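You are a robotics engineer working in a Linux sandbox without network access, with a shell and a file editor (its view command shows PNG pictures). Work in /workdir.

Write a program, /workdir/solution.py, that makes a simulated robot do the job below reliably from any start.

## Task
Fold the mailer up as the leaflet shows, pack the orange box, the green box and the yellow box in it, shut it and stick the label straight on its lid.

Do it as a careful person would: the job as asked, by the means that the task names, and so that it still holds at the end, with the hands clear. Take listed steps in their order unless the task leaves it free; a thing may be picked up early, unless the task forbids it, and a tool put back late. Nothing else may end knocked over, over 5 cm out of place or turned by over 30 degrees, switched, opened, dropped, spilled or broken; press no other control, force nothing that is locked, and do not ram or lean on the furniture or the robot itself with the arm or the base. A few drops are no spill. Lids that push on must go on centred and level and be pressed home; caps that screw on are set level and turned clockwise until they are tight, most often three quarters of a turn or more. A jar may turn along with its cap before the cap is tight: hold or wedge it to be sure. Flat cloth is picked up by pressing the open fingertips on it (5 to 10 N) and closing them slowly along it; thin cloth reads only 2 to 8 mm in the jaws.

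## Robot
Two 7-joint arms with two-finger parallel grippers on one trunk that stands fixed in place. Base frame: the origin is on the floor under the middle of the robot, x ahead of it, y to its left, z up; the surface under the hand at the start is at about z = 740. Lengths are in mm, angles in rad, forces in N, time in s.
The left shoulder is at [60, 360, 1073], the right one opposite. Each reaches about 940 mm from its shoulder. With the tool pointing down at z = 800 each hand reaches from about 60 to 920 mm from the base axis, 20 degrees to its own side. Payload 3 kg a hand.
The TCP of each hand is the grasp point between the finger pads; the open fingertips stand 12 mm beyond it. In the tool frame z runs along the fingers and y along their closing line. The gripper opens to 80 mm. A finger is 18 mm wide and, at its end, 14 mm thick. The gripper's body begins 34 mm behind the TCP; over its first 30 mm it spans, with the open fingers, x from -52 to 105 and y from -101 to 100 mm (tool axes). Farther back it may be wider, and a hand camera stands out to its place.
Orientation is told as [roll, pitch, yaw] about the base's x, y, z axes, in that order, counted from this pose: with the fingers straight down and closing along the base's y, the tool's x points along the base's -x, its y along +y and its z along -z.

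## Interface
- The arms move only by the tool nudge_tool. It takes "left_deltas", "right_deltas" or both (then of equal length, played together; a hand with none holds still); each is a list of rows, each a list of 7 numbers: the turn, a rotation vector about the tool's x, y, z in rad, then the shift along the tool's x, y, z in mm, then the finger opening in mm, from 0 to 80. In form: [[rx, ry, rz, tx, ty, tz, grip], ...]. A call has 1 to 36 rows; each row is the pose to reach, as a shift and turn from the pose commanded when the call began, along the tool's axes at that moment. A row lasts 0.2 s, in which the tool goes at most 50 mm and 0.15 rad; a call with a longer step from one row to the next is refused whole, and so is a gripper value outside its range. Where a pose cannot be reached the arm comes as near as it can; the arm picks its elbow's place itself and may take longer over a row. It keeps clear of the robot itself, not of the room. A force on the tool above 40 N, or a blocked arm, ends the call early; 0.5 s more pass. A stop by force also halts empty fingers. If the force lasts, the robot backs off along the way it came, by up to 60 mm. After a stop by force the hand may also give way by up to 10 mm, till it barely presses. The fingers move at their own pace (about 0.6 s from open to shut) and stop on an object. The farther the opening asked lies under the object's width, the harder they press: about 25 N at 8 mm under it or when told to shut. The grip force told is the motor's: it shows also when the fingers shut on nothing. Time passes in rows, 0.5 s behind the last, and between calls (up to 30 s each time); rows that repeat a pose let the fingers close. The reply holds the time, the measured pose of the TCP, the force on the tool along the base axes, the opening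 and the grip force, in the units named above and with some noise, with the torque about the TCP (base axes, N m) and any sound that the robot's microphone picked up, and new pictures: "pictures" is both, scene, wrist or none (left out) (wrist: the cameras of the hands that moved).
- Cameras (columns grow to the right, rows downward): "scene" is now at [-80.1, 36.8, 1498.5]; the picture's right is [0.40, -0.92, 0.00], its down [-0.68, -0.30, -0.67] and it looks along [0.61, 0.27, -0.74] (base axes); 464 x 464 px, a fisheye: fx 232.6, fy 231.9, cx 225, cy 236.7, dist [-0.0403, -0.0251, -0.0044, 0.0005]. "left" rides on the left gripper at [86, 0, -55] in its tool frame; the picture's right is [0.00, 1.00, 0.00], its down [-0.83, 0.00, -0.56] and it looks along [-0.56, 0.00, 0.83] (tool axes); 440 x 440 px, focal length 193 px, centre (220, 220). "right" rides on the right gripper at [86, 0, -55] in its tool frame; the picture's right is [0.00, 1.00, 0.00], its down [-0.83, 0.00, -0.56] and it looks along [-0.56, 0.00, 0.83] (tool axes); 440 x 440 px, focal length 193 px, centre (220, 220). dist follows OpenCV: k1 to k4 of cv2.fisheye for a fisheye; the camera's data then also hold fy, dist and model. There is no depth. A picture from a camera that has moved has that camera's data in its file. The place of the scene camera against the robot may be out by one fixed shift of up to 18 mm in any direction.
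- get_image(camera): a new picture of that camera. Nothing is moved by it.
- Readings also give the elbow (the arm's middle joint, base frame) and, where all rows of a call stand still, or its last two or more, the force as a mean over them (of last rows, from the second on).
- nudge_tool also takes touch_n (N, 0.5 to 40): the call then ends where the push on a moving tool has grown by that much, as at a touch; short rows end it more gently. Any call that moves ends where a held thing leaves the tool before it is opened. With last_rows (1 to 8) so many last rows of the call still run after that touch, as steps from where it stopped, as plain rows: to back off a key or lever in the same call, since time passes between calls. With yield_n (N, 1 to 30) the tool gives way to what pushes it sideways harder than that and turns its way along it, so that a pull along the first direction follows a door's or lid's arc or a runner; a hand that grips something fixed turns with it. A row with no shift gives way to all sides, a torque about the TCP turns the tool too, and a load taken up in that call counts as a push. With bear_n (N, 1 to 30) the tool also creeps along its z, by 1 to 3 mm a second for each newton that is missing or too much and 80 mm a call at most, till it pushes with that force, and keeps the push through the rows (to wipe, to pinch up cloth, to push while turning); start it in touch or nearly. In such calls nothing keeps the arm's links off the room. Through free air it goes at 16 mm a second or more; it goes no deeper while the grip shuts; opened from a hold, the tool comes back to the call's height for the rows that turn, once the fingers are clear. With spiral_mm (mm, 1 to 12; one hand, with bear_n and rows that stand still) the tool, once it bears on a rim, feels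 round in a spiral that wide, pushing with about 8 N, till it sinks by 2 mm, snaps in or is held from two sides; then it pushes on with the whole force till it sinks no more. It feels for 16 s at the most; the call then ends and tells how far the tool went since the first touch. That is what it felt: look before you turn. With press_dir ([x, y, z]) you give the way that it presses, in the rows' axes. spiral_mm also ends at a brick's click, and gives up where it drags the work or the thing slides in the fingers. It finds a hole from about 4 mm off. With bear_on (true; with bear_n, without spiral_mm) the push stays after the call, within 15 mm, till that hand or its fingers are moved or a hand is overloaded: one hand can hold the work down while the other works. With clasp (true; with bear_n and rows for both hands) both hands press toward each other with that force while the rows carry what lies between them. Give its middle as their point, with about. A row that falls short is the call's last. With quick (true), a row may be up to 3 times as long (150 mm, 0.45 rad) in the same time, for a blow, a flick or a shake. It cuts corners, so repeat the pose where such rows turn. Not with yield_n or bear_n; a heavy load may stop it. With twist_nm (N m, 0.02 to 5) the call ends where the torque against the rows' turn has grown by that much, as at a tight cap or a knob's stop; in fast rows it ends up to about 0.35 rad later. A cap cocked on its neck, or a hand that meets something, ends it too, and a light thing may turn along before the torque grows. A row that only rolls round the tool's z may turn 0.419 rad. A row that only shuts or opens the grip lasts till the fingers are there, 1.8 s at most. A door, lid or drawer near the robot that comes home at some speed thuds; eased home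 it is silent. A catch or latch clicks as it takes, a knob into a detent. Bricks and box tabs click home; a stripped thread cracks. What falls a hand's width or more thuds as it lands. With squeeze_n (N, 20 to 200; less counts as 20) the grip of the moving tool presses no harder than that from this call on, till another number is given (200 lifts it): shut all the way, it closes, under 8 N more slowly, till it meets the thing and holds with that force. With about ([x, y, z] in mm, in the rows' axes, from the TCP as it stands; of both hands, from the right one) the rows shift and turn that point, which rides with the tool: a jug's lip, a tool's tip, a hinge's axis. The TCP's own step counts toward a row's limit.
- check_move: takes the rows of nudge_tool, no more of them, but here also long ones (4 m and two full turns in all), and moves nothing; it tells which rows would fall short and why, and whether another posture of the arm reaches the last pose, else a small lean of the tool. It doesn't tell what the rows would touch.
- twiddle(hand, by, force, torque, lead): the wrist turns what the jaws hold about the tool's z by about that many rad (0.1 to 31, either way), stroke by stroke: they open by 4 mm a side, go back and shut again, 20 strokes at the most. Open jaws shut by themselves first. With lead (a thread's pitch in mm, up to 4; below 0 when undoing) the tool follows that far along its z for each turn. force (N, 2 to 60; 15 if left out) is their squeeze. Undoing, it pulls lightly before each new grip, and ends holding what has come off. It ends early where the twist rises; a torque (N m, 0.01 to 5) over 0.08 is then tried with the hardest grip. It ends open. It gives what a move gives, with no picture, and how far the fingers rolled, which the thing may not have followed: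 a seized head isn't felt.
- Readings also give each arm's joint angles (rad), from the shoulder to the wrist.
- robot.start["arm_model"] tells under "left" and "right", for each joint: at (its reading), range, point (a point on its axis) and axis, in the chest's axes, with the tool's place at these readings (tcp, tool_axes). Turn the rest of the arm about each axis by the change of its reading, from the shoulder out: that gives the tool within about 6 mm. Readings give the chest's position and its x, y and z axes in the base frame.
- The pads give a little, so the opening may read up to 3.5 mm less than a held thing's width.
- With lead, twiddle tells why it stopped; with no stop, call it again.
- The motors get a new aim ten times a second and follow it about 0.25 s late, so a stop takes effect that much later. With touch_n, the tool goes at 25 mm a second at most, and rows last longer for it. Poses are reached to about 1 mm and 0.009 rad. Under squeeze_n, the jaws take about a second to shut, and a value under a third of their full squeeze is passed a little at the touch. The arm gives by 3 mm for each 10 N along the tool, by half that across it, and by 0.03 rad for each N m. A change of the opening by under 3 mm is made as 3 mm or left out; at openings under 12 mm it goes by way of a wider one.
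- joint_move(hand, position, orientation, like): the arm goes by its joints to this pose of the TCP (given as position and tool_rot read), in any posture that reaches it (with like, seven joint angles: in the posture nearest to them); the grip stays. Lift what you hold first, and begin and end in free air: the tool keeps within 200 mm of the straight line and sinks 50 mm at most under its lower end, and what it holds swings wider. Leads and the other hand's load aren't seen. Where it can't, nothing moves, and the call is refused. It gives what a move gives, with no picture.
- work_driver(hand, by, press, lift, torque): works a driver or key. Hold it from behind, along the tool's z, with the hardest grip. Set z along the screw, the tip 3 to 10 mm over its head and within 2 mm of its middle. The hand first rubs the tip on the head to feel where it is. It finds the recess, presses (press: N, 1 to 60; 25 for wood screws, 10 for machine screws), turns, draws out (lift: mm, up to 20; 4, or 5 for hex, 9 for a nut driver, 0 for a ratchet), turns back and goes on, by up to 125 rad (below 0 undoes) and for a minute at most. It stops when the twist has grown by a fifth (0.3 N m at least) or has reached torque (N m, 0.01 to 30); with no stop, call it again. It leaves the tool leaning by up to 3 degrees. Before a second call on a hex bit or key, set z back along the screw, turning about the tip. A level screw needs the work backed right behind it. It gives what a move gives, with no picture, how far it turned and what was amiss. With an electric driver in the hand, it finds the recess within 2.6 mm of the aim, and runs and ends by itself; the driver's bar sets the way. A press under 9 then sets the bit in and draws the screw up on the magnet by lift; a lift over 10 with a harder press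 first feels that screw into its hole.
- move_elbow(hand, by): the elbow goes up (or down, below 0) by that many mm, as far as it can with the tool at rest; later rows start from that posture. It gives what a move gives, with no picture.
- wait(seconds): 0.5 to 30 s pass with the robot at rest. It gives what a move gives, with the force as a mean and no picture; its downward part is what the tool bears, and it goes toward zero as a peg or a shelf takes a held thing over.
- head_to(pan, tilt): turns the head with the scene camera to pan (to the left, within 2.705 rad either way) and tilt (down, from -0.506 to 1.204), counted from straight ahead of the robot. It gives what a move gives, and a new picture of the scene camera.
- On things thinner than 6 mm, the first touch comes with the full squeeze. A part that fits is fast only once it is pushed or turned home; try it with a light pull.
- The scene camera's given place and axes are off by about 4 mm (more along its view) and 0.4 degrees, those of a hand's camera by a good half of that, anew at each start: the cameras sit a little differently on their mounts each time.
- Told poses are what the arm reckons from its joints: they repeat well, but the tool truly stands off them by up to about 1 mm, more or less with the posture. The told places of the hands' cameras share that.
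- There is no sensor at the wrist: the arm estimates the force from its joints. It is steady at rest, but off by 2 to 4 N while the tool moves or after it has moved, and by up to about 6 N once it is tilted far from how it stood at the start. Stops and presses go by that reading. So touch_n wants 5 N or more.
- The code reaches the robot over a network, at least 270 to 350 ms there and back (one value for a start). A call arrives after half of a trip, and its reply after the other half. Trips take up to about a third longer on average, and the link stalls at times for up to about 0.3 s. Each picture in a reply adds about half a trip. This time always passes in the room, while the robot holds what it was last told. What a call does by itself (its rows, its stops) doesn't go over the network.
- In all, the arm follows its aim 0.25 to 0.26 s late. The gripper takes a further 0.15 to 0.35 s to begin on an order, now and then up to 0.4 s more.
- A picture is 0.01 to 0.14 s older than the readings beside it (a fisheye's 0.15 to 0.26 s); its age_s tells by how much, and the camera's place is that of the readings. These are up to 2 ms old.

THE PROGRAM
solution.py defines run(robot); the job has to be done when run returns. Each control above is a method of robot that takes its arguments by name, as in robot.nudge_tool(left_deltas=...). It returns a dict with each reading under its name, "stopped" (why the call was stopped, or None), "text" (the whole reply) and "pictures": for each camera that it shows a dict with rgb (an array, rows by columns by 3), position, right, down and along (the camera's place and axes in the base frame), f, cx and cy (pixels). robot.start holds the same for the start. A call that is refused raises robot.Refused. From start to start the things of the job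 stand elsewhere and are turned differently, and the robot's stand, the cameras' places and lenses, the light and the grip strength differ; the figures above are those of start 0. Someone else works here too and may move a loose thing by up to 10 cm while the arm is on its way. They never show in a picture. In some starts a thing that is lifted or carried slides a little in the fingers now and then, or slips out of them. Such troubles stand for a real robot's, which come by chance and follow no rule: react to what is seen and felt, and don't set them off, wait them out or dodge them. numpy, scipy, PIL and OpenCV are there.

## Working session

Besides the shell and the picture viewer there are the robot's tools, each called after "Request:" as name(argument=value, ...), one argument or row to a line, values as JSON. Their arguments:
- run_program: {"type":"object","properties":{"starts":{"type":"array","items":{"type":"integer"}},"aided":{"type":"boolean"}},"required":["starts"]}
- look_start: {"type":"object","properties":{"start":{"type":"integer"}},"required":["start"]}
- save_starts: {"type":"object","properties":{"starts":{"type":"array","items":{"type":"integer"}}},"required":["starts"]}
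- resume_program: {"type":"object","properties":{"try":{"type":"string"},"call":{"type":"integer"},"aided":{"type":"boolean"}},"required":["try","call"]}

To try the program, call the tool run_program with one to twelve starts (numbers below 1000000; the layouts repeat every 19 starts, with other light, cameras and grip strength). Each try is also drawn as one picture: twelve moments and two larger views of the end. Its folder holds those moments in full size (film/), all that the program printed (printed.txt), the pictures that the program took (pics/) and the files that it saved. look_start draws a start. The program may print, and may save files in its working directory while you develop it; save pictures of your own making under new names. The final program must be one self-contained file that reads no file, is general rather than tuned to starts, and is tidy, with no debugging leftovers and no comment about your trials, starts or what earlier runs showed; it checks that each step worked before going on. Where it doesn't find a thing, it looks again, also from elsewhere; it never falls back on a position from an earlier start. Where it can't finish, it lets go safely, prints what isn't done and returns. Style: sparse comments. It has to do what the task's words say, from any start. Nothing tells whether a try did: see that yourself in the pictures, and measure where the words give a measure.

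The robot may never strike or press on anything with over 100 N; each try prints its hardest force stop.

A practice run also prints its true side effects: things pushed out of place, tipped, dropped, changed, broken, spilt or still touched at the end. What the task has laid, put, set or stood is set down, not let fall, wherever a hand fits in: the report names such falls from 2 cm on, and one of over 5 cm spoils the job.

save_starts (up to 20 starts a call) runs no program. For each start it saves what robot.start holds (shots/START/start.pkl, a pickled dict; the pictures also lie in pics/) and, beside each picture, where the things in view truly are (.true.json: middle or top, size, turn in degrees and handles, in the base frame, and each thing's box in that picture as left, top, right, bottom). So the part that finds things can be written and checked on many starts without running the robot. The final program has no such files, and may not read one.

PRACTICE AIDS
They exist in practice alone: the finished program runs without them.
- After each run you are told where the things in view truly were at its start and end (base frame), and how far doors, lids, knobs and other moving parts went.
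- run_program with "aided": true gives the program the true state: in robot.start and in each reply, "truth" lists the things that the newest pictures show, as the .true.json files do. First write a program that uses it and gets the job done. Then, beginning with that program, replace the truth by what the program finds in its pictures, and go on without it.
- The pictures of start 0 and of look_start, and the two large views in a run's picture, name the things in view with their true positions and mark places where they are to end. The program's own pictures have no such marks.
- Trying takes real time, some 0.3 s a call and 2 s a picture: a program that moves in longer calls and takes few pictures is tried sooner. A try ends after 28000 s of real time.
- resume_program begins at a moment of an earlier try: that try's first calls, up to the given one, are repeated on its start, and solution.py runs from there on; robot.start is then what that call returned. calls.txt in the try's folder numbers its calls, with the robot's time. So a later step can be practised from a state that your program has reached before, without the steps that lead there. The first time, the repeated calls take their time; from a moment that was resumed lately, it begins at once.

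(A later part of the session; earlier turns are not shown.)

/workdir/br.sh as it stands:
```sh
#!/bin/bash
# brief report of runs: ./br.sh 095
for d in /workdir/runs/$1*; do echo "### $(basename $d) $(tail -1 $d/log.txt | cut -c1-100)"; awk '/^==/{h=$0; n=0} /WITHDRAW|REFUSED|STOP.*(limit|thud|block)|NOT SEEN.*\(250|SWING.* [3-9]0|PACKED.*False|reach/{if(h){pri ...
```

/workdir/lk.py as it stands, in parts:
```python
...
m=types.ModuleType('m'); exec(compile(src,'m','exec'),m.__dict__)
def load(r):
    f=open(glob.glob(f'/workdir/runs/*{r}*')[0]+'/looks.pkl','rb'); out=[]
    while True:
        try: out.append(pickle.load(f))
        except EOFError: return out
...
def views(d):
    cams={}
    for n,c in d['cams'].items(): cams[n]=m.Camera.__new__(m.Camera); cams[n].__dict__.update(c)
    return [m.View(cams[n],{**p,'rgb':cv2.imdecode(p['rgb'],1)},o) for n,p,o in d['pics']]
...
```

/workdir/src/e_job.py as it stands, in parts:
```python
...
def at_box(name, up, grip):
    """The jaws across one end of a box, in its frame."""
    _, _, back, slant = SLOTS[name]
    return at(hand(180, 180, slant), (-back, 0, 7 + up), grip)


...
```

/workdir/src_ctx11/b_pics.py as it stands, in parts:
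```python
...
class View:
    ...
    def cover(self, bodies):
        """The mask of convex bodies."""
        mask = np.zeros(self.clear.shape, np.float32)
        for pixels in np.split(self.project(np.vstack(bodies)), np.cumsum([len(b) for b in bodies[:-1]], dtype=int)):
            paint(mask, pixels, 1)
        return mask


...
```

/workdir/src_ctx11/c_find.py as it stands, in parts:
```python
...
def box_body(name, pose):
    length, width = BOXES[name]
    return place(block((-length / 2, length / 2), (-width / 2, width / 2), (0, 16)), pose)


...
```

Request:
run_program(
  starts=[3,5,6,9,10,11,13,14],
  aided=true,
)

```text
start 3: the program ran to its end; ended at 1076 s after 297 calls; force stops 0; side effects: none; picture: runs/095_start3/film.png
truly, at the start (base frame, mm): mailer middle [415.0, 44.0, 741.0], turned -103.0 degrees; orange box middle [535.0, -328.0, 756.0], turned 80.0 degrees; mailer inside top [419.0, 43.0, 743.0], turned -103.0 degrees; green box middle [453.0, -309.0, 756.0], turned 73.0 degrees; yellow box middle [371.0, -290.0, 756.0], turned 79.0 degrees; label middle [548.0, 419.0, 815.0], turned -97.0 degrees; service kit board middle [452.0, -309.0, 744.0], turned 77.0 degrees; mailer right lid wing middle [579.0, -111.0, 741.0], turned to 0.0 degrees (shut 90.0, open 0.0); mailer right inner wall middle [367.0, -165.0, 741.0], turned to 0.0 degrees (shut 90.0, open 0.0); mailer left back ear middle [537.0, 142.0, 741.0], turned to 0.0 degrees (shut 90.0, open 0.0); mailer right back ear middle [482.0, -97.0, 741.0], turned to 0.0 degrees (shut 90.0, open 0.0); mailer left lid wing middle [631.0, 112.0, 741.0], turned to 0.0 degrees (shut 90.0, open 0.0); mailer right wall top middle [376.0, -127.0, 741.0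], turned to 0.0 degrees (shut 90.0, open 0.0); mailer left outer wall middle [446.0, 175.0, 741.0], turned to 0.0 degrees (shut 90.0, open 0.0); mailer left wall top middle [455.0, 214.0, 741.0], turned to 0.0 degrees (shut 90.0, open 0.0); mailer back wall middle [511.0, 22.0, 741.0], turned to -0.0 degrees (shut 90.0, open 0.0)
truly, at the end (base frame, mm): label middle [494.0, 63.0, 814.0], turned -78.0 degrees; label feeder middle [574.0, 416.0, 777.0], turned -97.0 degrees; service kit board middle [452.0, -309.0, 744.0], turned 77.0 degrees; mailer left wall top middle [473.0, 157.0, 814.0], turned to 92.1 degrees (shut 90.0, open 0.0); mailer right wall top middle [510.0, -30.0, 815.0], turned to 78.6 degrees (shut 90.0, open 0.0); mailer left outer wall middle [472.0, 160.0, 778.0], turned to 89.6 degrees (shut 90.0, open 0.0); mailer right outer wall middle [510.0, -33.0, 778.0], turned to 89.7 degrees (shut 90.0, open 0.0); mailer left lid wing middle [476.0, 149.0, 785.0], turned to 90.0 degrees (shut 90.0, open 0.0); mailer left inner wall middle [474.0, 153.0, 778.0], turned to 87.4 degrees (shut 90.0, open 0.0); mailer right inner wall middle [509.0, -26.0, 780.0], turned to 100.7 degrees (shut 90.0, open 0.0); mailer lid middle [492.0, 64.0, 812.0], turned to 91.5 degrees (shut 90.0, open 0.0); mailer back wall middle [551.0, 76.0, 778.0], turned to 90.7 degrees (shut 90.0, open 0.0); mailer front wall middle [431.0, 52.0, 778.0], turned to 89.4 degrees (shut 90.0, open 0.0)
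truly, parts that move: mailer right lid wing turns from 90 (shut) to 0 (open) degrees: 0 at the start, -3.2 to 154.3 on the way, 89.6 at the end; mailer right inner wall turns from 90 (shut) to 0 (open) degrees: 0 at the start, 0 to 137 on the way, 100.7 at the end; mailer left back ear turns from 90 (shut) to 0 (open) degrees: 0 at the start, -18 to 146.5 on the way, 89.6 at the end; mailer right back ear turns from 90 (shut) to 0 (open) degrees: 0 at the start, -18 to 147.7 on the way, 89.6 at the end; mailer left lid wing turns from 90 (shut) to 0 (open) degrees: 0 at the start, -1.9 to 155.3 on the way, 90 at the end; mailer right wall top turns from 90 (shut) to 0 (open) degrees: 0 at the start, -1 to 79.7 on the way, 78.6 at the end; mailer left outer wall turns from 90 (shut) to 0 (open) degrees: 0 at the start, -0.9 to 90.4 on the way, 89.6 at the end; mailer left wall top turns from 90 (shut) to 0 (open) degrees: 0 at the start, -1 to 94.6 on the way, 92.1 at the end
done

start 5: the program ran to its end; ended at 576 s after 148 calls; force stops 1, the hardest at 40 N; side effects: none; picture: runs/095_start5/film.png
truly, at the start (base frame, mm): mailer middle [454.0, 56.0, 741.0], turned -129.0 degrees; orange box middle [655.0, -367.0, 756.0], turned 61.0 degrees; mailer inside top [458.0, 53.0, 743.0], turned -129.0 degrees; green box middle [584.0, -322.0, 756.0], turned 54.0 degrees; yellow box middle [512.0, -278.0, 756.0], turned 60.0 degrees; label middle [552.0, 417.0, 815.0], turned -109.0 degrees; mailer right lid wing middle [533.0, -156.0, 741.0], turned to 0.0 degrees (shut 90.0, open 0.0); mailer right back ear middle [452.0, -100.0, 741.0], turned to 0.0 degrees (shut 90.0, open 0.0); mailer left wall top middle [565.0, 192.0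, 741.0], turned to 0.0 degrees (shut 90.0, open 0.0); mailer left outer wall middle [540.0, 161.0, 741.0], turned to 0.0 degrees (shut 90.0, open 0.0); mailer left back ear middle [607.0, 90.0, 741.0], turned to 0.0 degrees (shut 90.0, open 0.0); mailer left inner wall middle [589.0, 222.0, 741.0], turned to 0.0 degrees (shut 90.0, open 0.0); service kit board middle [583.0, -322.0, 744.0], turned 58.0 degrees; mailer right inner wall middle [319.0, -110.0, 741.0], turned to 0.0 degrees (shut 90.0, open 0.0); mailer right wall top middle [344.0, -80.0, 741.0], turned to 0.0 degrees (shut 90.0, open 0.0); mailer left front ear middle [457.0, 212.0, 741.0], turned to -0.0 degrees (shut 90.0, open 0.0)
truly, at the end (base frame, mm): mailer middle [519.0, 29.0, 768.0], turned -111.0 degrees; orange box middle [655.0, -367.0, 756.0], turned 61.0 degrees; mailer inside top [523.0, 27.0, 767.0], turned -111.0 degrees; green box middle [584.0, -322.0, 756.0], turned 54.0 degrees; yellow box middle [512.0, -278.0, 756.0], turned 60.0 degrees; label middle [553.0, 426.0, 815.0], turned -110.0 degrees; mailer right front ear middle [471.0, -56.0, 814.0], turned to 87.8 degrees (shut 90.0, open 0.0); mailer right inner wall middle [444.0, -172.0, 768.0], turned to 0.2 degrees (shut 90.0, open 0.0); mailer left front ear middle [538.0, 122.0, 814.0], turned to 91.2 degrees (shut 90.0, open 0.0); mailer right wall top middle [458.0, -135.0, 768.0], turned to -0.5 degrees (shut 90.0, open 0.0); mailer right outer wall middle [472.0, -98.0, 768.0], turned to -0.0 degrees (shut 90.0, open 0.0); mailer left inner wall middle [595.0, 229.0, 768.0], turned to 0.6 degrees (shut 90.0, open 0.0); mailer right back ear middle [567.0, -91.0, 774.0], turned to 88.6 degrees (shut 90.0, open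 0.0); mailer left wall top middle [581.0, 192.0, 768.0], turned to -0.3 degrees (shut 90.0, open 0.0); label feeder middle [578.0, 417.0, 777.0], turned -110.0 degrees; mailer left outer wall middle [567.0, 155.0, 768.0], turned to 0.0 degrees (shut 90.0, open 0.0)
truly, parts that move: mailer right lid wing turns from 90 (shut) to 0 (open) degrees: 0 at the start, 0 to 57.8 on the way, 28.1 at the end; mailer right back ear turns from 90 (shut) to 0 (open) degrees: 0 at the start, -8.5 to 149.5 on the way, 88.6 at the end; mailer left wall top turns from 90 (shut) to 0 (open) degrees: 0 at the start, -1 to 0 on the way, -0.3 at the end; mailer left outer wall turns from 90 (shut) to 0 (open) degrees: 0 at the start, -0.5 to 1.8 on the way, 0 at the end; mailer left back ear turns from 90 (shut) to 0 (open) degrees: 0 at the start, -8.5 to 99.5 on the way, 57.3 at the end; mailer left inner wall turns from 90 (shut) to 0 (open) degrees: 0 at the start, 0 to 1.1 on the way, 0.6 at the end; mailer right inner wall turns from 90 (shut) to 0 (open) degrees: 0 at the start, -0.4 to 1 on the way, 0.2 at the end; mailer right wall top turns from 90 (shut) to 0 (open) degrees: 0 at the start, -0.9 to 0 on the way, -0.5 at the end
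Stopped in 6 fold in the left ears: the mailer cannot be made out

start 6: the program ran to its end; ended at 1206 s after 338 calls; force stops 0; side effects: none; picture: runs/095_start6/film.png
truly, at the start (base frame, mm): mailer middle [523.0, 58.0, 741.0], turned -118.0 degrees; orange box middle [451.0, -262.0, 756.0], turned -98.0 degrees; mailer inside top [527.0, 57.0, 743.0], turned -118.0 degrees; green box middle [533.0, -278.0, 756.0], turned -105.0 degrees; yellow box middle [616.0, -293.0, 756.0], turned -99.0 degrees; label middle [588.0, 479.0, 815.0], turned -79.0 degrees; service kit board middle [534.0, -278.0, 744.0], turned -101.0 degrees; mailer right lid wing middle [643.0, -133.0, 741.0], turned to 0.0 degrees (shut 90.0, open 0.0); mailer right back ear middle [552.0, -95.0, 741.0], turned to 0.0 degrees (shut 90.0, open 0.0); mailer right inner wall middle [424.0, -131.0, 741.0], turned to 0.0 degrees (shut 90.0, open 0.0); mailer left front ear middle [494.0, 212.0, 741.0], turned to -0.0 degrees (shut 90.0, open 0.0); mailer left wall top middle [604.0, 213.0, 741.0], turned to 0.0 degrees (shut 90.0, open 0.0); mailer left outer wall middle [586.0, 178.0, 741.0], turned to 0.0 degrees (shut 90.0, open 0.0); mailer right wall top middle [442.0, -97.0, 741.0], turned to 0.0 degrees (shut 90.0, open 0.0); mailer left inner wall middle [622.0, 248.0, 741.0], turned to 0.0 degrees (shut 90.0, open 0.0); mailer right outer wall middle [461.0, -61.0, 741.0], turned to 0.0 degrees (shut 90.0, open 0.0)
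truly, at the end (base frame, mm): label middle [449.0, 119.0, 814.0], turned -84.0 degrees; service kit board middle [534.0, -278.0, 744.0], turned -101.0 degrees; label feeder middle [613.0, 484.0, 777.0], turned -80.0 degrees; mailer left wall top middle [435.0, 212.0, 815.0], turned to 78.2 degrees (shut 90.0, open 0.0); mailer right wall top middle [456.0, 23.0, 814.0], turned to 92.4 degrees (shut 90.0, open 0.0); mailer left outer wall middle [434.0, 216.0, 778.0], turned to 89.7 degrees (shut 90.0, open 0.0); mailer right outer wall middle [457.0, 20.0, 778.0], turned to 89.6 degrees (shut 90.0, open 0.0); mailer left inner wall middle [435.0, 209.0, 780.0], turned to 101.1 degrees (shut 90.0, open 0.0); mailer left lid wing middle [437.0, 204.0, 785.0], turned to 90.0 degrees (shut 90.0, open 0.0); mailer right inner wall middle [456.0, 27.0, 778.0], turned to 87.1 degrees (shut 90.0, open 0.0); mailer lid middle [446.0, 118.0, 812.0], turned to 91.5 degrees (shut 90.0, open 0.0); mailer back wall middle [506.0, 125.0, 778.0], turned to 90.7 degrees (shut 90.0, open 0.0); mailer front wall middle [384.0, 111.0, 778.0], turned to 89.4 degrees (shut 90.0, open 0.0)
truly, parts that move: mailer right lid wing turns from 90 (shut) to 0 (open) degrees: 0 at the start, -3 to 154.9 on the way, 90.8 at the end; mailer right back ear turns from 90 (shut) to 0 (open) degrees: 0 at the start, -18.7 to 149.6 on the way, 89.6 at the end; mailer right inner wall turns from 90 (shut) to 0 (open) degrees: 0 at the start, -0.1 to 135.9 on the way, 87.1 at the end; mailer left front ear turns from 90 (shut) to 0 (open) degrees: -0 at the start, -46.6 to 147.4 on the way, 89.6 at the end; mailer left wall top turns from 90 (shut) to 0 (open) degrees: 0 at the start, -0.9 to 82.2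 on the way, 78.2 at the end; mailer left outer wall turns from 90 (shut) to 0 (open) degrees: 0 at the start, -1 to 90.4 on the way, 89.7 at the end; mailer right wall top turns from 90 (shut) to 0 (open) degrees: 0 at the start, -0.9 to 93.8 on the way, 92.4 at the end; mailer left inner wall turns from 90 (shut) to 0 (open) degrees: 0 at the start, 0 to 136.1 on the way, 101.1 at the end
done

start 9: the program ran to its end; ended at 920 s after 258 calls; force stops 0; side effects: none; picture: runs/095_start9/film.png
truly, at the start (base frame, mm): mailer middle [379.0, -63.0, 741.0], turned -89.0 degrees; orange box middle [602.0, -343.0, 756.0], turned 115.0 degrees; mailer inside top [383.0, -63.0, 743.0], turned -89.0 degrees; green box middle [524.0, -374.0, 756.0], turned 108.0 degrees; yellow box middle [446.0, -405.0, 756.0], turned 114.0 degrees; label middle [501.0, 381.0, 815.0], turned -83.0 degrees; service kit board middle [523.0, -375.0, 744.0], turned 112.0 degrees; mailer left back ear middle [473.0, 62.0, 741.0], turned to 0.0 degrees (shut 90.0, open 0.0); mailer left lid wing middle [571.0, 56.0, 741.0], turned to 0.0 degrees (shut 90.0, open 0.0); mailer back wall middle [477.0, -61.0, 741.0], turned to -0.0 degrees (shut 90.0, open 0.0); mailer left outer wall middle [376.0, 72.0, 741.0], turned to 0.0 degrees (shut 90.0, open 0.0); mailer left wall top middle [376.0, 112.0, 741.0], turned to 0.0 degrees (shut 90.0, open 0.0); mailer lid middle [574.0, -59.0, 741.0], turned to -0.0 degrees (shut 90.0, open 0.0); mailer left inner wall middle [375.0, 151.0, 741.0], turned to 0.0 degrees (shut 90.0, open 0.0); mailer right inner wall middle [383.0, -277.0, 741.0], turned to 0.0 degrees (shut 90.0, open 0.0); mailer right lid wing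 middle [576.0, -173.0, 741.0], turned to 0.0 degrees (shut 90.0, open 0.0)
truly, at the end (base frame, mm): mailer middle [503.0, -1.0, 741.0], turned -89.0 degrees; orange box middle [596.0, -346.0, 756.0], turned 112.0 degrees; mailer inside top [507.0, -1.0, 743.0], turned -89.0 degrees; green box middle [524.0, -374.0, 756.0], turned 108.0 degrees; yellow box middle [446.0, -405.0, 756.0], turned 114.0 degrees; label middle [501.0, 381.0, 815.0], turned -83.0 degrees; mailer left lid wing middle [562.0, 114.0, 875.0], turned to 1.0 degrees (shut 90.0, open 0.0); mailer right lid wing middle [569.0, -114.0, 875.0], turned to -3.2 degrees (shut 90.0, open 0.0); mailer tuck flap middle [566.0, 0.0, 967.0], turned to -0.8 degrees (shut 90.0, open 0.0); mailer left wall top middle [501.0, 94.0, 815.0], turned to 81.2 degrees (shut 90.0, open 0.0); mailer right wall top middle [505.0, -97.0, 815.0], turned to 81.8 degrees (shut 90.0, open 0.0); mailer lid middle [565.0, 0.0, 874.0], turned to 0.7 degrees (shut 90.0, open 0.0); mailer left outer wall middle [501.0, 97.0, 778.0], turned to 89.7 degrees (shut 90.0, open 0.0); mailer left inner wall middle [501.0, 90.0, 780.0], turned to 98.2 degrees (shut 90.0, open 0.0); mailer right outer wall middle [505.0, -100.0, 778.0], turned to 89.7 degrees (shut 90.0, open 0.0); mailer right inner wall middle [504.0, -93.0, 779.0], turned to 97.5 degrees (shut 90.0, open 0.0)
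truly, parts that move: mailer left back ear turns from 90 (shut) to 0 (open) degrees: 0 at the start, -18.8 to 148.1 on the way, 89.6 at the end; mailer left lid wing turns from 90 (shut) to 0 (open) degrees: 0 at the start, 0 to 7.1 on the way, 1 at the end; mailer back wall turns from 90 (shut) to 0 (open) degrees: -0 at the start, -0 to 144.3 on the way, 89.3 at the end; mailer left outer wall turns from 90 (shut) to 0 (open) degrees: 0 at the start, -0.8 to 90.4 on the way, 89.7 at the end; mailer left wall top turns from 90 (shut) to 0 (open) degrees: 0 at the start, -0.9 to 83.3 on the way, 81.2 at the end; mailer lid turns from 90 (shut) to 0 (open) degrees: -0 at the start, -0.5 to 9 on the way, 0.7 at the end; mailer left inner wall turns from 90 (shut) to 0 (open) degrees: 0 at the start, 0 to 134.6 on the way, 98.2 at the end; mailer right inner wall turns from 90 (shut) to 0 (open) degrees: 0 at the start, 0 to 135.4 on the way, 97.5 at the end
Stopped in 11 pack the orange box: the orange box has swung down in the jaws

start 10: the program ran to its end; ended at 638 s after 167 calls; force stops 1, the hardest at 40 N; side effects: none; picture: runs/095_start10/film.png
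truly, at the start (base frame, mm): mailer middle [550.0, 70.0, 741.0], turned -55.0 degrees; orange box middle [550.0, -244.0, 756.0], turned -86.0 degrees; mailer inside top [553.0, 73.0, 743.0], turned -55.0 degrees; green box middle [634.0, -243.0, 756.0], turned -93.0 degrees; yellow box middle [718.0, -242.0, 756.0], turned -87.0 degrees; label middle [663.0, 475.0, 815.0], turned -93.0 degrees; service kit board middle [635.0, -243.0, 744.0], turned -89.0 degrees; mailer right inner wall middle [674.0, -104.0, 741.0], turned to 0.0 degrees (shut 90.0, open 0.0); mailer right wall top middle [651.0, -72.0, 741.0], turned to 0.0 degrees (shut 90.0, open 0.0); mailer right front ear middle [542.0, -86.0, 741.0], turned to -0.0 degrees (shut 90.0, open 0.0); mailer right outer wall middle [628.0, -40.0, 741.0], turned to 0.0 degrees (shut 90.0, open 0.0); mailer left back ear middle [557.0, 226.0, 741.0], turned to 0.0 degrees (shut 90.0, open 0.0); mailer left wall top middle [448.0, 213.0, 741.0], turned to 0.0 degrees (shut 90.0, open 0.0); mailer left outer wall middle [471.0, 180.0, 741.0], turned to 0.0 degrees (shut 90.0, open 0.0); mailer left inner wall middle [425.0, 245.0, 741.0], turned to 0.0 degrees (shut 90.0, open 0.0); mailer left lid wing middle [642.0, 276.0, 741.0], turned to 0.0 degrees (shut 90.0, open 0.0)
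truly, at the end (base frame, mm): mailer middle [452.0, 54.0, 803.0], turned -59.0 degrees; orange box middle [550.0, -244.0, 756.0], turned -86.0 degrees; mailer inside top [453.0, 55.0, 799.0], turned -59.0 degrees; green box middle [634.0, -243.0, 756.0], turned -93.0 degrees; yellow box middle [718.0, -242.0, 756.0], turned -87.0 degrees; label middle [663.0, 475.0, 815.0], turned -93.0 degrees; mailer right front ear middle [531.0, -10.0, 837.0], turned to 88.4 degrees (shut 90.0, open 0.0); mailer right wall top middle [577.0, -38.0, 803.0], turned to 52.0 degrees (shut 90.0, open 0.0); mailer right outer wall middle [539.0, -36.0, 803.0], turned to 51.3 degrees (shut 90.0, open 0.0); mailer right inner wall middle [570.0, -1.0, 803.0], turned to 61.8 degrees (shut 90.0, open 0.0); mailer front wall middle [483.0, 72.0, 865.0], turned to 90.2 degrees (shut 90.0, open 0.0); mailer right back ear middle [532.0, -11.0, 769.0], turned to 86.7 degrees (shut 90.0, open 0.0); label feeder middle [689.0, 474.0, 777.0], turned -93.0 degrees; mailer left wall top middle [466.0, 173.0, 803.0], turned to 90.3 degrees (shut 90.0, open 0.0); service kit board middle [635.0, -243.0, 744.0], turned -89.0 degrees; mailer left outer wall middle [433.0, 157.0, 803.0], turned to 89.6 degrees (shut 90.0, open 0.0)
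truly, parts that move: mailer right inner wall turns from 90 (shut) to 0 (open) degrees: 0 at the start, -0.1 to 110 on the way, 61.8 at the end; mailer right wall top turns from 90 (shut) to 0 (open) degrees: 0 at the start, -1 to 98.6 on the way, 52 at the end; mailer right front ear turns from 90 (shut) to 0 (open) degrees: -0 at the start, -46.5 to 151.2 on the way, 88.4 at the end; mailer right outer wall turns from 90 (shut) to 0 (open) degrees: 0 at the start, -4.8 to 90.3 on the way, 51.3 at the end; mailer left back ear turns from 90 (shut) to 0 (open) degrees: 0 at the start, -18.3 to 144 on the way, 89.6 at the end; mailer left wall top turns from 90 (shut) to 0 (open) degrees: 0 at the start, -0.9 to 94.7 on the way, 90.3 at the end; mailer left outer wall turns from 90 (shut) to 0 (open) degrees: 0 at the start, -0.6 to 90.4 on the way, 89.6 at the end; mailer left inner wall turns from 90 (shut) to 0 (open) degrees: 0 at the start, 0 to 135.1 on the way, 88.7 at the end
Stopped in 10 fold and lock the right wall: the mailer cannot be made out

start 11: the program ran to its end; ended at 1041 s after 291 calls; force stops 0; side effects: none; picture: runs/095_start11/film.png
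truly, at the start (base frame, mm): mailer middle [569.0, -43.0, 741.0], turned -61.0 degrees; orange box middle [620.0, -495.0, 756.0], turned 28.0 degrees; mailer inside top [572.0, -41.0, 743.0], turned -61.0 degrees; green box middle [584.0, -419.0, 756.0], turned 21.0 degrees; yellow box middle [548.0, -343.0, 756.0], turned 27.0 degrees; label middle [652.0, 325.0, 815.0], turned -71.0 degrees; service kit board middle [583.0, -418.0, 744.0], turned 25.0 degrees; mailer left back ear middle [593.0, 112.0, 741.0], turned to 0.0 degrees (shut 90.0, open 0.0); mailer left lid wing middle [682.0, 152.0, 741.0], turned to 0.0 degrees (shut 90.0, open 0.0); mailer back wall middle [654.0, 5.0, 741.0], turned to -0.0 degrees (shut 90.0, open 0.0); mailer left outer wall middle [502.0, 75.0, 741.0], turned to 0.0 degrees (shut 90.0, open 0.0); mailer right front ear middle [545.0, -197.0, 741.0], turned to -0.0 degrees (shut 90.0, open 0.0); mailer lid middle [738.0, 53.0, 741.0], turned to 0.0 degrees (shut 90.0, open 0.0); mailer left wall top middle [483.0, 110.0, 741.0], turned to 0.0 degrees (shut 90.0, open 0.0); mailer left inner wall middle [464.0, 144.0, 741.0], turned to 0.0 degrees (shut 90.0, open 0.0); mailer right inner wall middle [674.0, -229.0, 741.0], turned to 0.0 degrees (shut 90.0, open 0.0)
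truly, at the end (base frame, mm): label middle [491.0, 14.0, 814.0], turned -86.0 degrees; service kit board middle [573.0, -421.0, 744.0], turned 30.0 degrees; label feeder middle [676.0, 333.0, 777.0], turned -71.0 degrees; mailer left wall top middle [481.0, 109.0, 814.0], turned to 91.4 degrees (shut 90.0, open 0.0); mailer right wall top middle [496.0, -81.0, 815.0], turned to 81.1 degrees (shut 90.0, open 0.0); mailer left outer wall middle [481.0, 113.0, 778.0], turned to 89.6 degrees (shut 90.0, open 0.0); mailer right outer wall middle [496.0, -84.0, 778.0], turned to 89.7 degrees (shut 90.0, open 0.0); mailer left lid wing middle [483.0, 101.0, 785.0], turned to 90.8 degrees (shut 90.0, open 0.0); mailer left inner wall middle [481.0, 105.0, 778.0], turned to 88.1 degrees (shut 90.0, open 0.0); mailer right inner wall middle [495.0, -77.0, 780.0], turned to 98.3 degrees (shut 90.0, open 0.0); mailer lid middle [489.0, 14.0, 812.0], turned to 91.5 degrees (shut 90.0, open 0.0); mailer front wall middle [427.0, 10.0, 778.0], turned to 89.4 degrees (shut 90.0, open 0.0)
truly, parts that move: mailer left back ear turns from 90 (shut) to 0 (open) degrees: 0 at the start, -13 to 145.2 on the way, 89.6 at the end; mailer left lid wing turns from 90 (shut) to 0 (open) degrees: 0 at the start, -1.4 to 155.5 on the way, 90.8 at the end; mailer back wall turns from 90 (shut) to 0 (open) degrees: -0 at the start, -0 to 142.3 on the way, 90.7 at the end; mailer left outer wall turns from 90 (shut) to 0 (open) degrees: 0 at the start, -0.1 to 90.4 on the way, 89.6 at the end; mailer right front ear turns from 90 (shut) to 0 (open) degrees: -0 at the start, -38.5 to 151 on the way, 89.6 at the end; mailer lid turns from 90 (shut) to 0 (open) degrees: 0 at the start, -2.3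 to 91.5 on the way, 91.5 at the end; mailer left wall top turns from 90 (shut) to 0 (open) degrees: 0 at the start, -1.5 to 93.9 on the way, 91.4 at the end; mailer left inner wall turns from 90 (shut) to 0 (open) degrees: 0 at the start, 0 to 133.9 on the way, 88.1 at the end
done

start 13: the program ran to its end; ended at 1031 s after 294 calls; force stops 0; side effects: none; picture: runs/095_start13/film.png
truly, at the start (base frame, mm): mailer middle [548.0, 58.0, 741.0], turned -111.0 degrees; orange box middle [532.0, -319.0, 756.0], turned -99.0 degrees; mailer inside top [551.0, 57.0, 743.0], turned -111.0 degrees; green box middle [614.0, -337.0, 756.0], turned -106.0 degrees; yellow box middle [696.0, -354.0, 756.0], turned -100.0 degrees; label middle [664.0, 386.0, 815.0], turned -103.0 degrees; service kit board middle [615.0, -337.0, 744.0], turned -102.0 degrees; mailer left wall top middle [611.0, 221.0, 741.0], turned to 0.0 degrees (shut 90.0, open 0.0); mailer left inner wall middle [625.0, 258.0, 741.0], turned to 0.0 degrees (shut 90.0, open 0.0); mailer left outer wall middle [597.0, 184.0, 741.0], turned to 0.0 degrees (shut 90.0, open 0.0); label feeder middle [689.0, 380.0, 777.0], turned -103.0 degrees; mailer left front ear middle [502.0, 208.0, 741.0], turned to -0.0 degrees (shut 90.0, open 0.0); mailer right inner wall middle [470.0, -141.0, 741.0], turned to 0.0 degrees (shut 90.0, open 0.0); mailer left back ear middle [682.0, 138.0, 741.0], turned to 0.0 degrees (shut 90.0, open 0.0); mailer right back ear middle [593.0, -91.0, 741.0], turned to 0.0 degrees (shut 90.0, open 0.0); mailer right lid wing middle [688.0, -119.0, 741.0], turned to 0.0 degrees (shut 90.0, open 0.0)
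truly, at the end (base frame, mm): label middle [507.0, 60.0, 814.0], turned -90.0 degrees; service kit board middle [615.0, -337.0, 744.0], turned -102.0 degrees; label feeder middle [689.0, 380.0, 777.0], turned -103.0 degrees; mailer left wall top middle [502.0, 154.0, 815.0], turned to 90.2 degrees (shut 90.0, open 0.0); mailer right wall top middle [503.0, -36.0, 815.0], turned to 79.6 degrees (shut 90.0, open 0.0); mailer left outer wall middle [502.0, 157.0, 778.0], turned to 89.6 degrees (shut 90.0, open 0.0); mailer right outer wall middle [503.0, -40.0, 778.0], turned to 89.7 degrees (shut 90.0, open 0.0); mailer left lid wing middle [503.0, 146.0, 785.0], turned to 89.2 degrees (shut 90.0, open 0.0); mailer right inner wall middle [503.0, -33.0, 780.0], turned to 99.7 degrees (shut 90.0, open 0.0); mailer lid middle [503.0, 59.0, 812.0], turned to 91.5 degrees (shut 90.0, open 0.0); mailer front wall middle [441.0, 58.0, 778.0], turned to 89.4 degrees (shut 90.0, open 0.0)
truly, parts that move: mailer left wall top turns from 90 (shut) to 0 (open) degrees: 0 at the start, -0.9 to 92.4 on the way, 90.2 at the end; mailer left inner wall turns from 90 (shut) to 0 (open) degrees: 0 at the start, 0 to 136.8 on the way, 89.2 at the end; mailer left outer wall turns from 90 (shut) to 0 (open) degrees: 0 at the start, -1 to 90.4 on the way, 89.6 at the end; mailer left front ear turns from 90 (shut) to 0 (open) degrees: -0 at the start, -45.6 to 147.2 on the way, 89.6 at the end; mailer right inner wall turns from 90 (shut) to 0 (open) degrees: 0 at the start, 0 to 137.6 on the way, 99.7 at the end; mailer left back ear turns from 90 (shut) to 0 (open) degrees: 0 at the start, -18.4 to 147.4 on the way, 89.6 at the end; mailer right back ear turns from 90 (shut) to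 0 (open) degrees: 0 at the start, -18.4 to 146.5 on the way, 89.6 at the end; mailer right lid wing turns from 90 (shut) to 0 (open) degrees: 0 at the start, -2.5 to 154.9 on the way, 89.9 at the end
done

start 14: the program ran to its end; ended at 1062 s after 295 calls; force stops 0; side effects: none; picture: runs/095_start14/film.png
truly, at the start (base frame, mm): mailer middle [507.0, -35.0, 741.0], turned -110.0 degrees; orange box middle [547.0, -487.0, 756.0], turned -61.0 degrees; mailer inside top [511.0, -37.0, 743.0], turned -110.0 degrees; green box middle [622.0, -450.0, 756.0], turned -68.0 degrees; yellow box middle [698.0, -414.0, 756.0], turned -62.0 degrees; label middle [601.0, 271.0, 815.0], turned -74.0 degrees; mailer front wall middle [416.0, -1.0, 741.0], turned to 0.0 degrees (shut 90.0, open 0.0); mailer left front ear middle [460.0, 113.0, 741.0], turned to -0.0 degrees (shut 90.0, open 0.0); mailer left outer wall middle [555.0, 91.0, 741.0], turned to 0.0 degrees (shut 90.0, open 0.0); mailer right inner wall middle [433.0, -236.0, 741.0], turned to 0.0 degrees (shut 90.0, open 0.0); mailer right front ear middle [374.0, -117.0, 741.0], turned to -0.0 degrees (shut 90.0, open 0.0); mailer left wall top middle [569.0, 128.0, 741.0], turned to 0.0 degrees (shut 90.0, open 0.0); mailer right wall top middle [446.0, -199.0, 741.0], turned to 0.0 degrees (shut 90.0, open 0.0); mailer left inner wall middle [582.0, 165.0, 741.0], turned to 0.0 degrees (shut 90.0, open 0.0); mailer right outer wall middle [460.0, -162.0, 741.0], turned to 0.0 degrees (shut 90.0, open 0.0); service kit board middle [623.0, -450.0, 744.0], turned -64.0 degrees
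truly, at the end (base frame, mm): label middle [486.0, -130.0, 814.0], turned -84.0 degrees; mailer left wall top middle [473.0, -35.0, 815.0], turned to 80.2 degrees (shut 90.0, open 0.0); mailer left lid wing middle [475.0, -43.0, 785.0], turned to 90.4 degrees (shut 90.0, open 0.0); mailer left outer wall middle [472.0, -31.0, 778.0], turned to 89.7 degrees (shut 90.0, open 0.0); mailer left inner wall middle [473.0, -38.0, 780.0], turned to 99.2 degrees (shut 90.0, open 0.0); mailer lid middle [483.0, -129.0, 812.0], turned to 91.5 degrees (shut 90.0, open 0.0); service kit board middle [623.0, -450.0, 744.0], turned -64.0 degrees; mailer back wall middle [543.0, -123.0, 778.0], turned to 90.7 degrees (shut 90.0, open 0.0); mailer front wall middle [421.0, -136.0, 778.0], turned to 89.4 degrees (shut 90.0, open 0.0); label feeder middle [626.0, 279.0, 777.0], turned -74.0 degrees; mailer right wall top middle [492.0, -224.0, 815.0], turned to 89.9 degrees (shut 90.0, open 0.0); mailer right outer wall middle [493.0, -227.0, 778.0], turned to 89.6 degrees (shut 90.0, open 0.0); mailer right inner wall middle [492.0, -220.0, 779.0], turned to 89.5 degrees (shut 90.0, open 0.0)
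truly, parts that move: mailer front wall turns from 90 (shut) to 0 (open) degrees: 0 at the start, 0 to 150.5 on the way, 89.4 at the end; mailer left front ear turns from 90 (shut) to 0 (open) degrees: -0 at the start, -42.3 to 147.1 on the way, 89.6 at the end; mailer left outer wall turns from 90 (shut) to 0 (open) degrees: 0 at the start, -0.7 to 90.4 on the way, 89.7 at the end; mailer right inner wall turns from 90 (shut) to 0 (open) degrees: 0 at the start, 0 to 110.5 on the way, 89.5 at the end; mailer right front ear turns from 90 (shut) to 0 (open) degrees: -0 at the start, -42.3 to 154 on the way, 89.5 at the end; mailer left wall top turns from 90 (shut) to 0 (open) degrees: 0 at the start, -0.9 to 83 on the way, 80.2 at the end; mailer right wall top turns from 90 (shut) to 0 (open) degrees: 0 at the start, -0.9 to 94.4 on the way, 89.9 at the end; mailer left inner wall turns from 90 (shut) to 0 (open) degrees: 0 at the start, 0 to 135.1 on the way, 99.2 at the end
done
```

```bash
cd /workdir; ./br.sh 095
```

```text
### 095_start10 FAILED fold and lock the right wall the mailer cannot be made out
== 10 fold and lock the right wall call 141
162 t=601 latch_wall:1125  lF=-0,11,1 r[7] e=1.4,-1.0,0.5 w=9.1 g=31 rF=-1,-9,4 STOP row 5 (left hand): F 40 N 
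   WITHDRAW row 5 (left hand): the force on the tool passed i fold_wall:1068 latch_wall:1125
   NOT SEEN span (250, 350) true (452.0,54.0,31.0) F=90 lO=90 lT=90 rFE=88 rBE=87 rW=3 rO=51 rT=52 rI=62
   NOT SEEN span (250, 350) true (452.0,54.0,31.0) F=90 B=90 lO=90 lT=90 rFE=88 rBE=87 rO=51 rT=52 rI=62
   NOT SEEN span (250, 350) true (452.0,54.0,31.0) F=90 lO=90 lT=90 rFE=88 rBE=87 rO=51 rT=52 rI=62
   WITHDRAW the mailer cannot be made out run:1525 look:808
### 095_start11 DONE
### 095_start13 DONE
== 12 pack the green box call 186
   SWING green 40
   WITHDRAW the green box has swung down in the jaws pack:1224
   PACKED green False (array([ 108., -395.,   16.]), -108.0, 0)
### 095_start14 DONE
== 12 pack the green box call 185
   SWING green 40
   WITHDRAW the green box has swung down in the jaws pack:1224
   PACKED green False (array([ 128., -317.,   16.]), -69.0, 0)
### 095_start3 DONE
### 095_start5 FAILED fold in the left ears the mailer cannot be made out
== 6 fold in the left ears call 80
133 t=473 fold_ears:1023  l[15] e=117.9,51.9,-0.3 w=27.4 g=3 STOP row 7 (left hand): F 40 N 
   WITHDRAW row 7 (left hand): the force on the tool passed i fold_ears:1023
   NOT SEEN span (250, 350) true (519.0,29.0,-21.0) F=90 lFE=91 rFE=88 rBE=89
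   NOT SEEN span (250, 350) true (519.0,29.0,-21.0) F=90 lFE=91 rFE=88 rBE=89
   NOT SEEN span (250, 350) true (519.0,29.0,-21.0) lFE=91 rFE=88 rBE=89
   WITHDRAW the mailer cannot be made out make_room:884 look:808
   NOT SEEN span (250, 350) true (519.0,29.0,-21.0) F=90 lFE=91 rFE=88 rBE=89
   NOT SEEN span (250, 350) true (519.0,29.0,-21.0) F=90 lFE=91 rFE=88 rBE=89
   NOT SEEN span (250, 350) true (519.0,29.0,-21.0) lFE=91 rFE=88 rBE=89
   WITHDRAW the mailer cannot be made out run:1525 look:808
### 095_start6 DONE
== 11 pack the orange box call 161
   SWING orange 40
   WITHDRAW the orange box has swung down in the jaws pack:1224
   PACKED orange False (array([ -14., -377.,   16.]), -100.0, 0)
   SWING orange 40
   WITHDRAW the orange box has swung down in the jaws pack:1224
   PACKED orange False (array([ -14., -378.,   16.]), -101.0, 0)
   SWING orange 40
   WITHDRAW the orange box has swung down in the jaws pack:1224
   PACKED orange False (array([ -16., -379.,   16.]), -101.0, 0)
== 12 pack the green box call 207
   SWING green 40
   WITHDRAW the green box has swung down in the jaws pack:1224
   PACKED green False (array([  69., -396.,   16.]), -107.0, 0)
   SWING green 40
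   WITHDRAW the green box has swung down in the jaws pack:1224
   PACKED green False (array([  90., -416.,   16.]), -107.0, 0)
   SWING green 50
   WITHDRAW the green box has swung down in the jaws pack:1224
   PACKED green False (array([  89., -418.,   16.]), -107.0, 0)
### 095_start9 FAILED pack the orange box the orange box has swung down in the jaws
== 11 pack the orange box call 201
   SWING orange 40
   WITHDRAW the orange box has swung down in the jaws pack:1224
   PACKED orange False (array([  91., -344.,   16.]), 113.0, 0)
   SWING orange 40
   WITHDRAW the orange box has swung down in the jaws pack:1224
   PACKED orange False (array([  90., -344.,   16.]), 113.0, 0)
   SWING orange 40
   WITHDRAW the orange box has swung down in the jaws pack:1224
   PACKED orange False (array([  90., -344.,   16.]), 112.0, 0)
   SWING orange 40
   WITHDRAW the orange box has swung down in the jaws pack:1224
   PACKED orange False (array([  87., -345.,   16.]), 111.0, 0)
   SWING orange 40
   WITHDRAW the orange box has swung down in the jaws pack:1224
   PACKED orange False (array([  86., -345.,   16.]), 111.0, 0)
   WITHDRAW the orange box has swung down in the jaws run:1525 pack:1386 <lambda>:1386 pack:1224
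```

```bash
cd /workdir; cat > t_sw.py <<'E'
import cv2,numpy as np
from lk import m,load,views,show
ims=[]
for r in ('095_start9','095_start6','095_start13','095_start14','095_start3','095_start11'):
    out=[]
    for d in load(r):
        if d['kind']=='swing':
            v,=views(d); name,a,o=d['args']; out.append((name[0],o))
            if len(ims)<12 and (len(out)<2 or out[-1]!=out[-2]):
                im=v.picture['rgb'].copy(); held,sl,_=m.at_box(name,0,0); body=(m.box_body(name,dict(x=0,y=0,z=0,yaw=0))-held)@sl
                c=v.cover([body@a[1].T+a[0]]); im[(cv2.dilate(c,np.ones((3,3)))-c)>0]=(255,0,255)
                im=cv2.resize(im[170:390,110:330],(330,330)); cv2.putText(im,f'{r[4:]} {o}',(5,20),0,0.6,(255,0,0),2); ims.append(im)
    print(r,out)
while len(ims)%4: ims.append(ims[0]*0)
cv2.imwrite('v/a.png',np.vstack([np.hstack(ims[i:i+4]) for i in range(0,len(ims),4)])[...,::-1])
E
python3 t_sw.py
```

```text
095_start9 [('o', 40), ('o', 40), ('o', 40), ('o', 40), ('o', 40)]
095_start6 [('o', 40), ('o', 40), ('o', 40), ('o', 20), ('g', 40), ('g', 40), ('g', 50), ('g', 10), ('y', 10)]
095_start13 [('o', 20), ('g', 40), ('g', 10), ('y', 10)]
095_start14 [('o', 20), ('g', 40), ('g', 10), ('y', 10)]
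095_start3 [('o', 10), ('g', 10), ('y', 10)]
095_start11 [('o', 20), ('g', 20), ('y', 10)]
```

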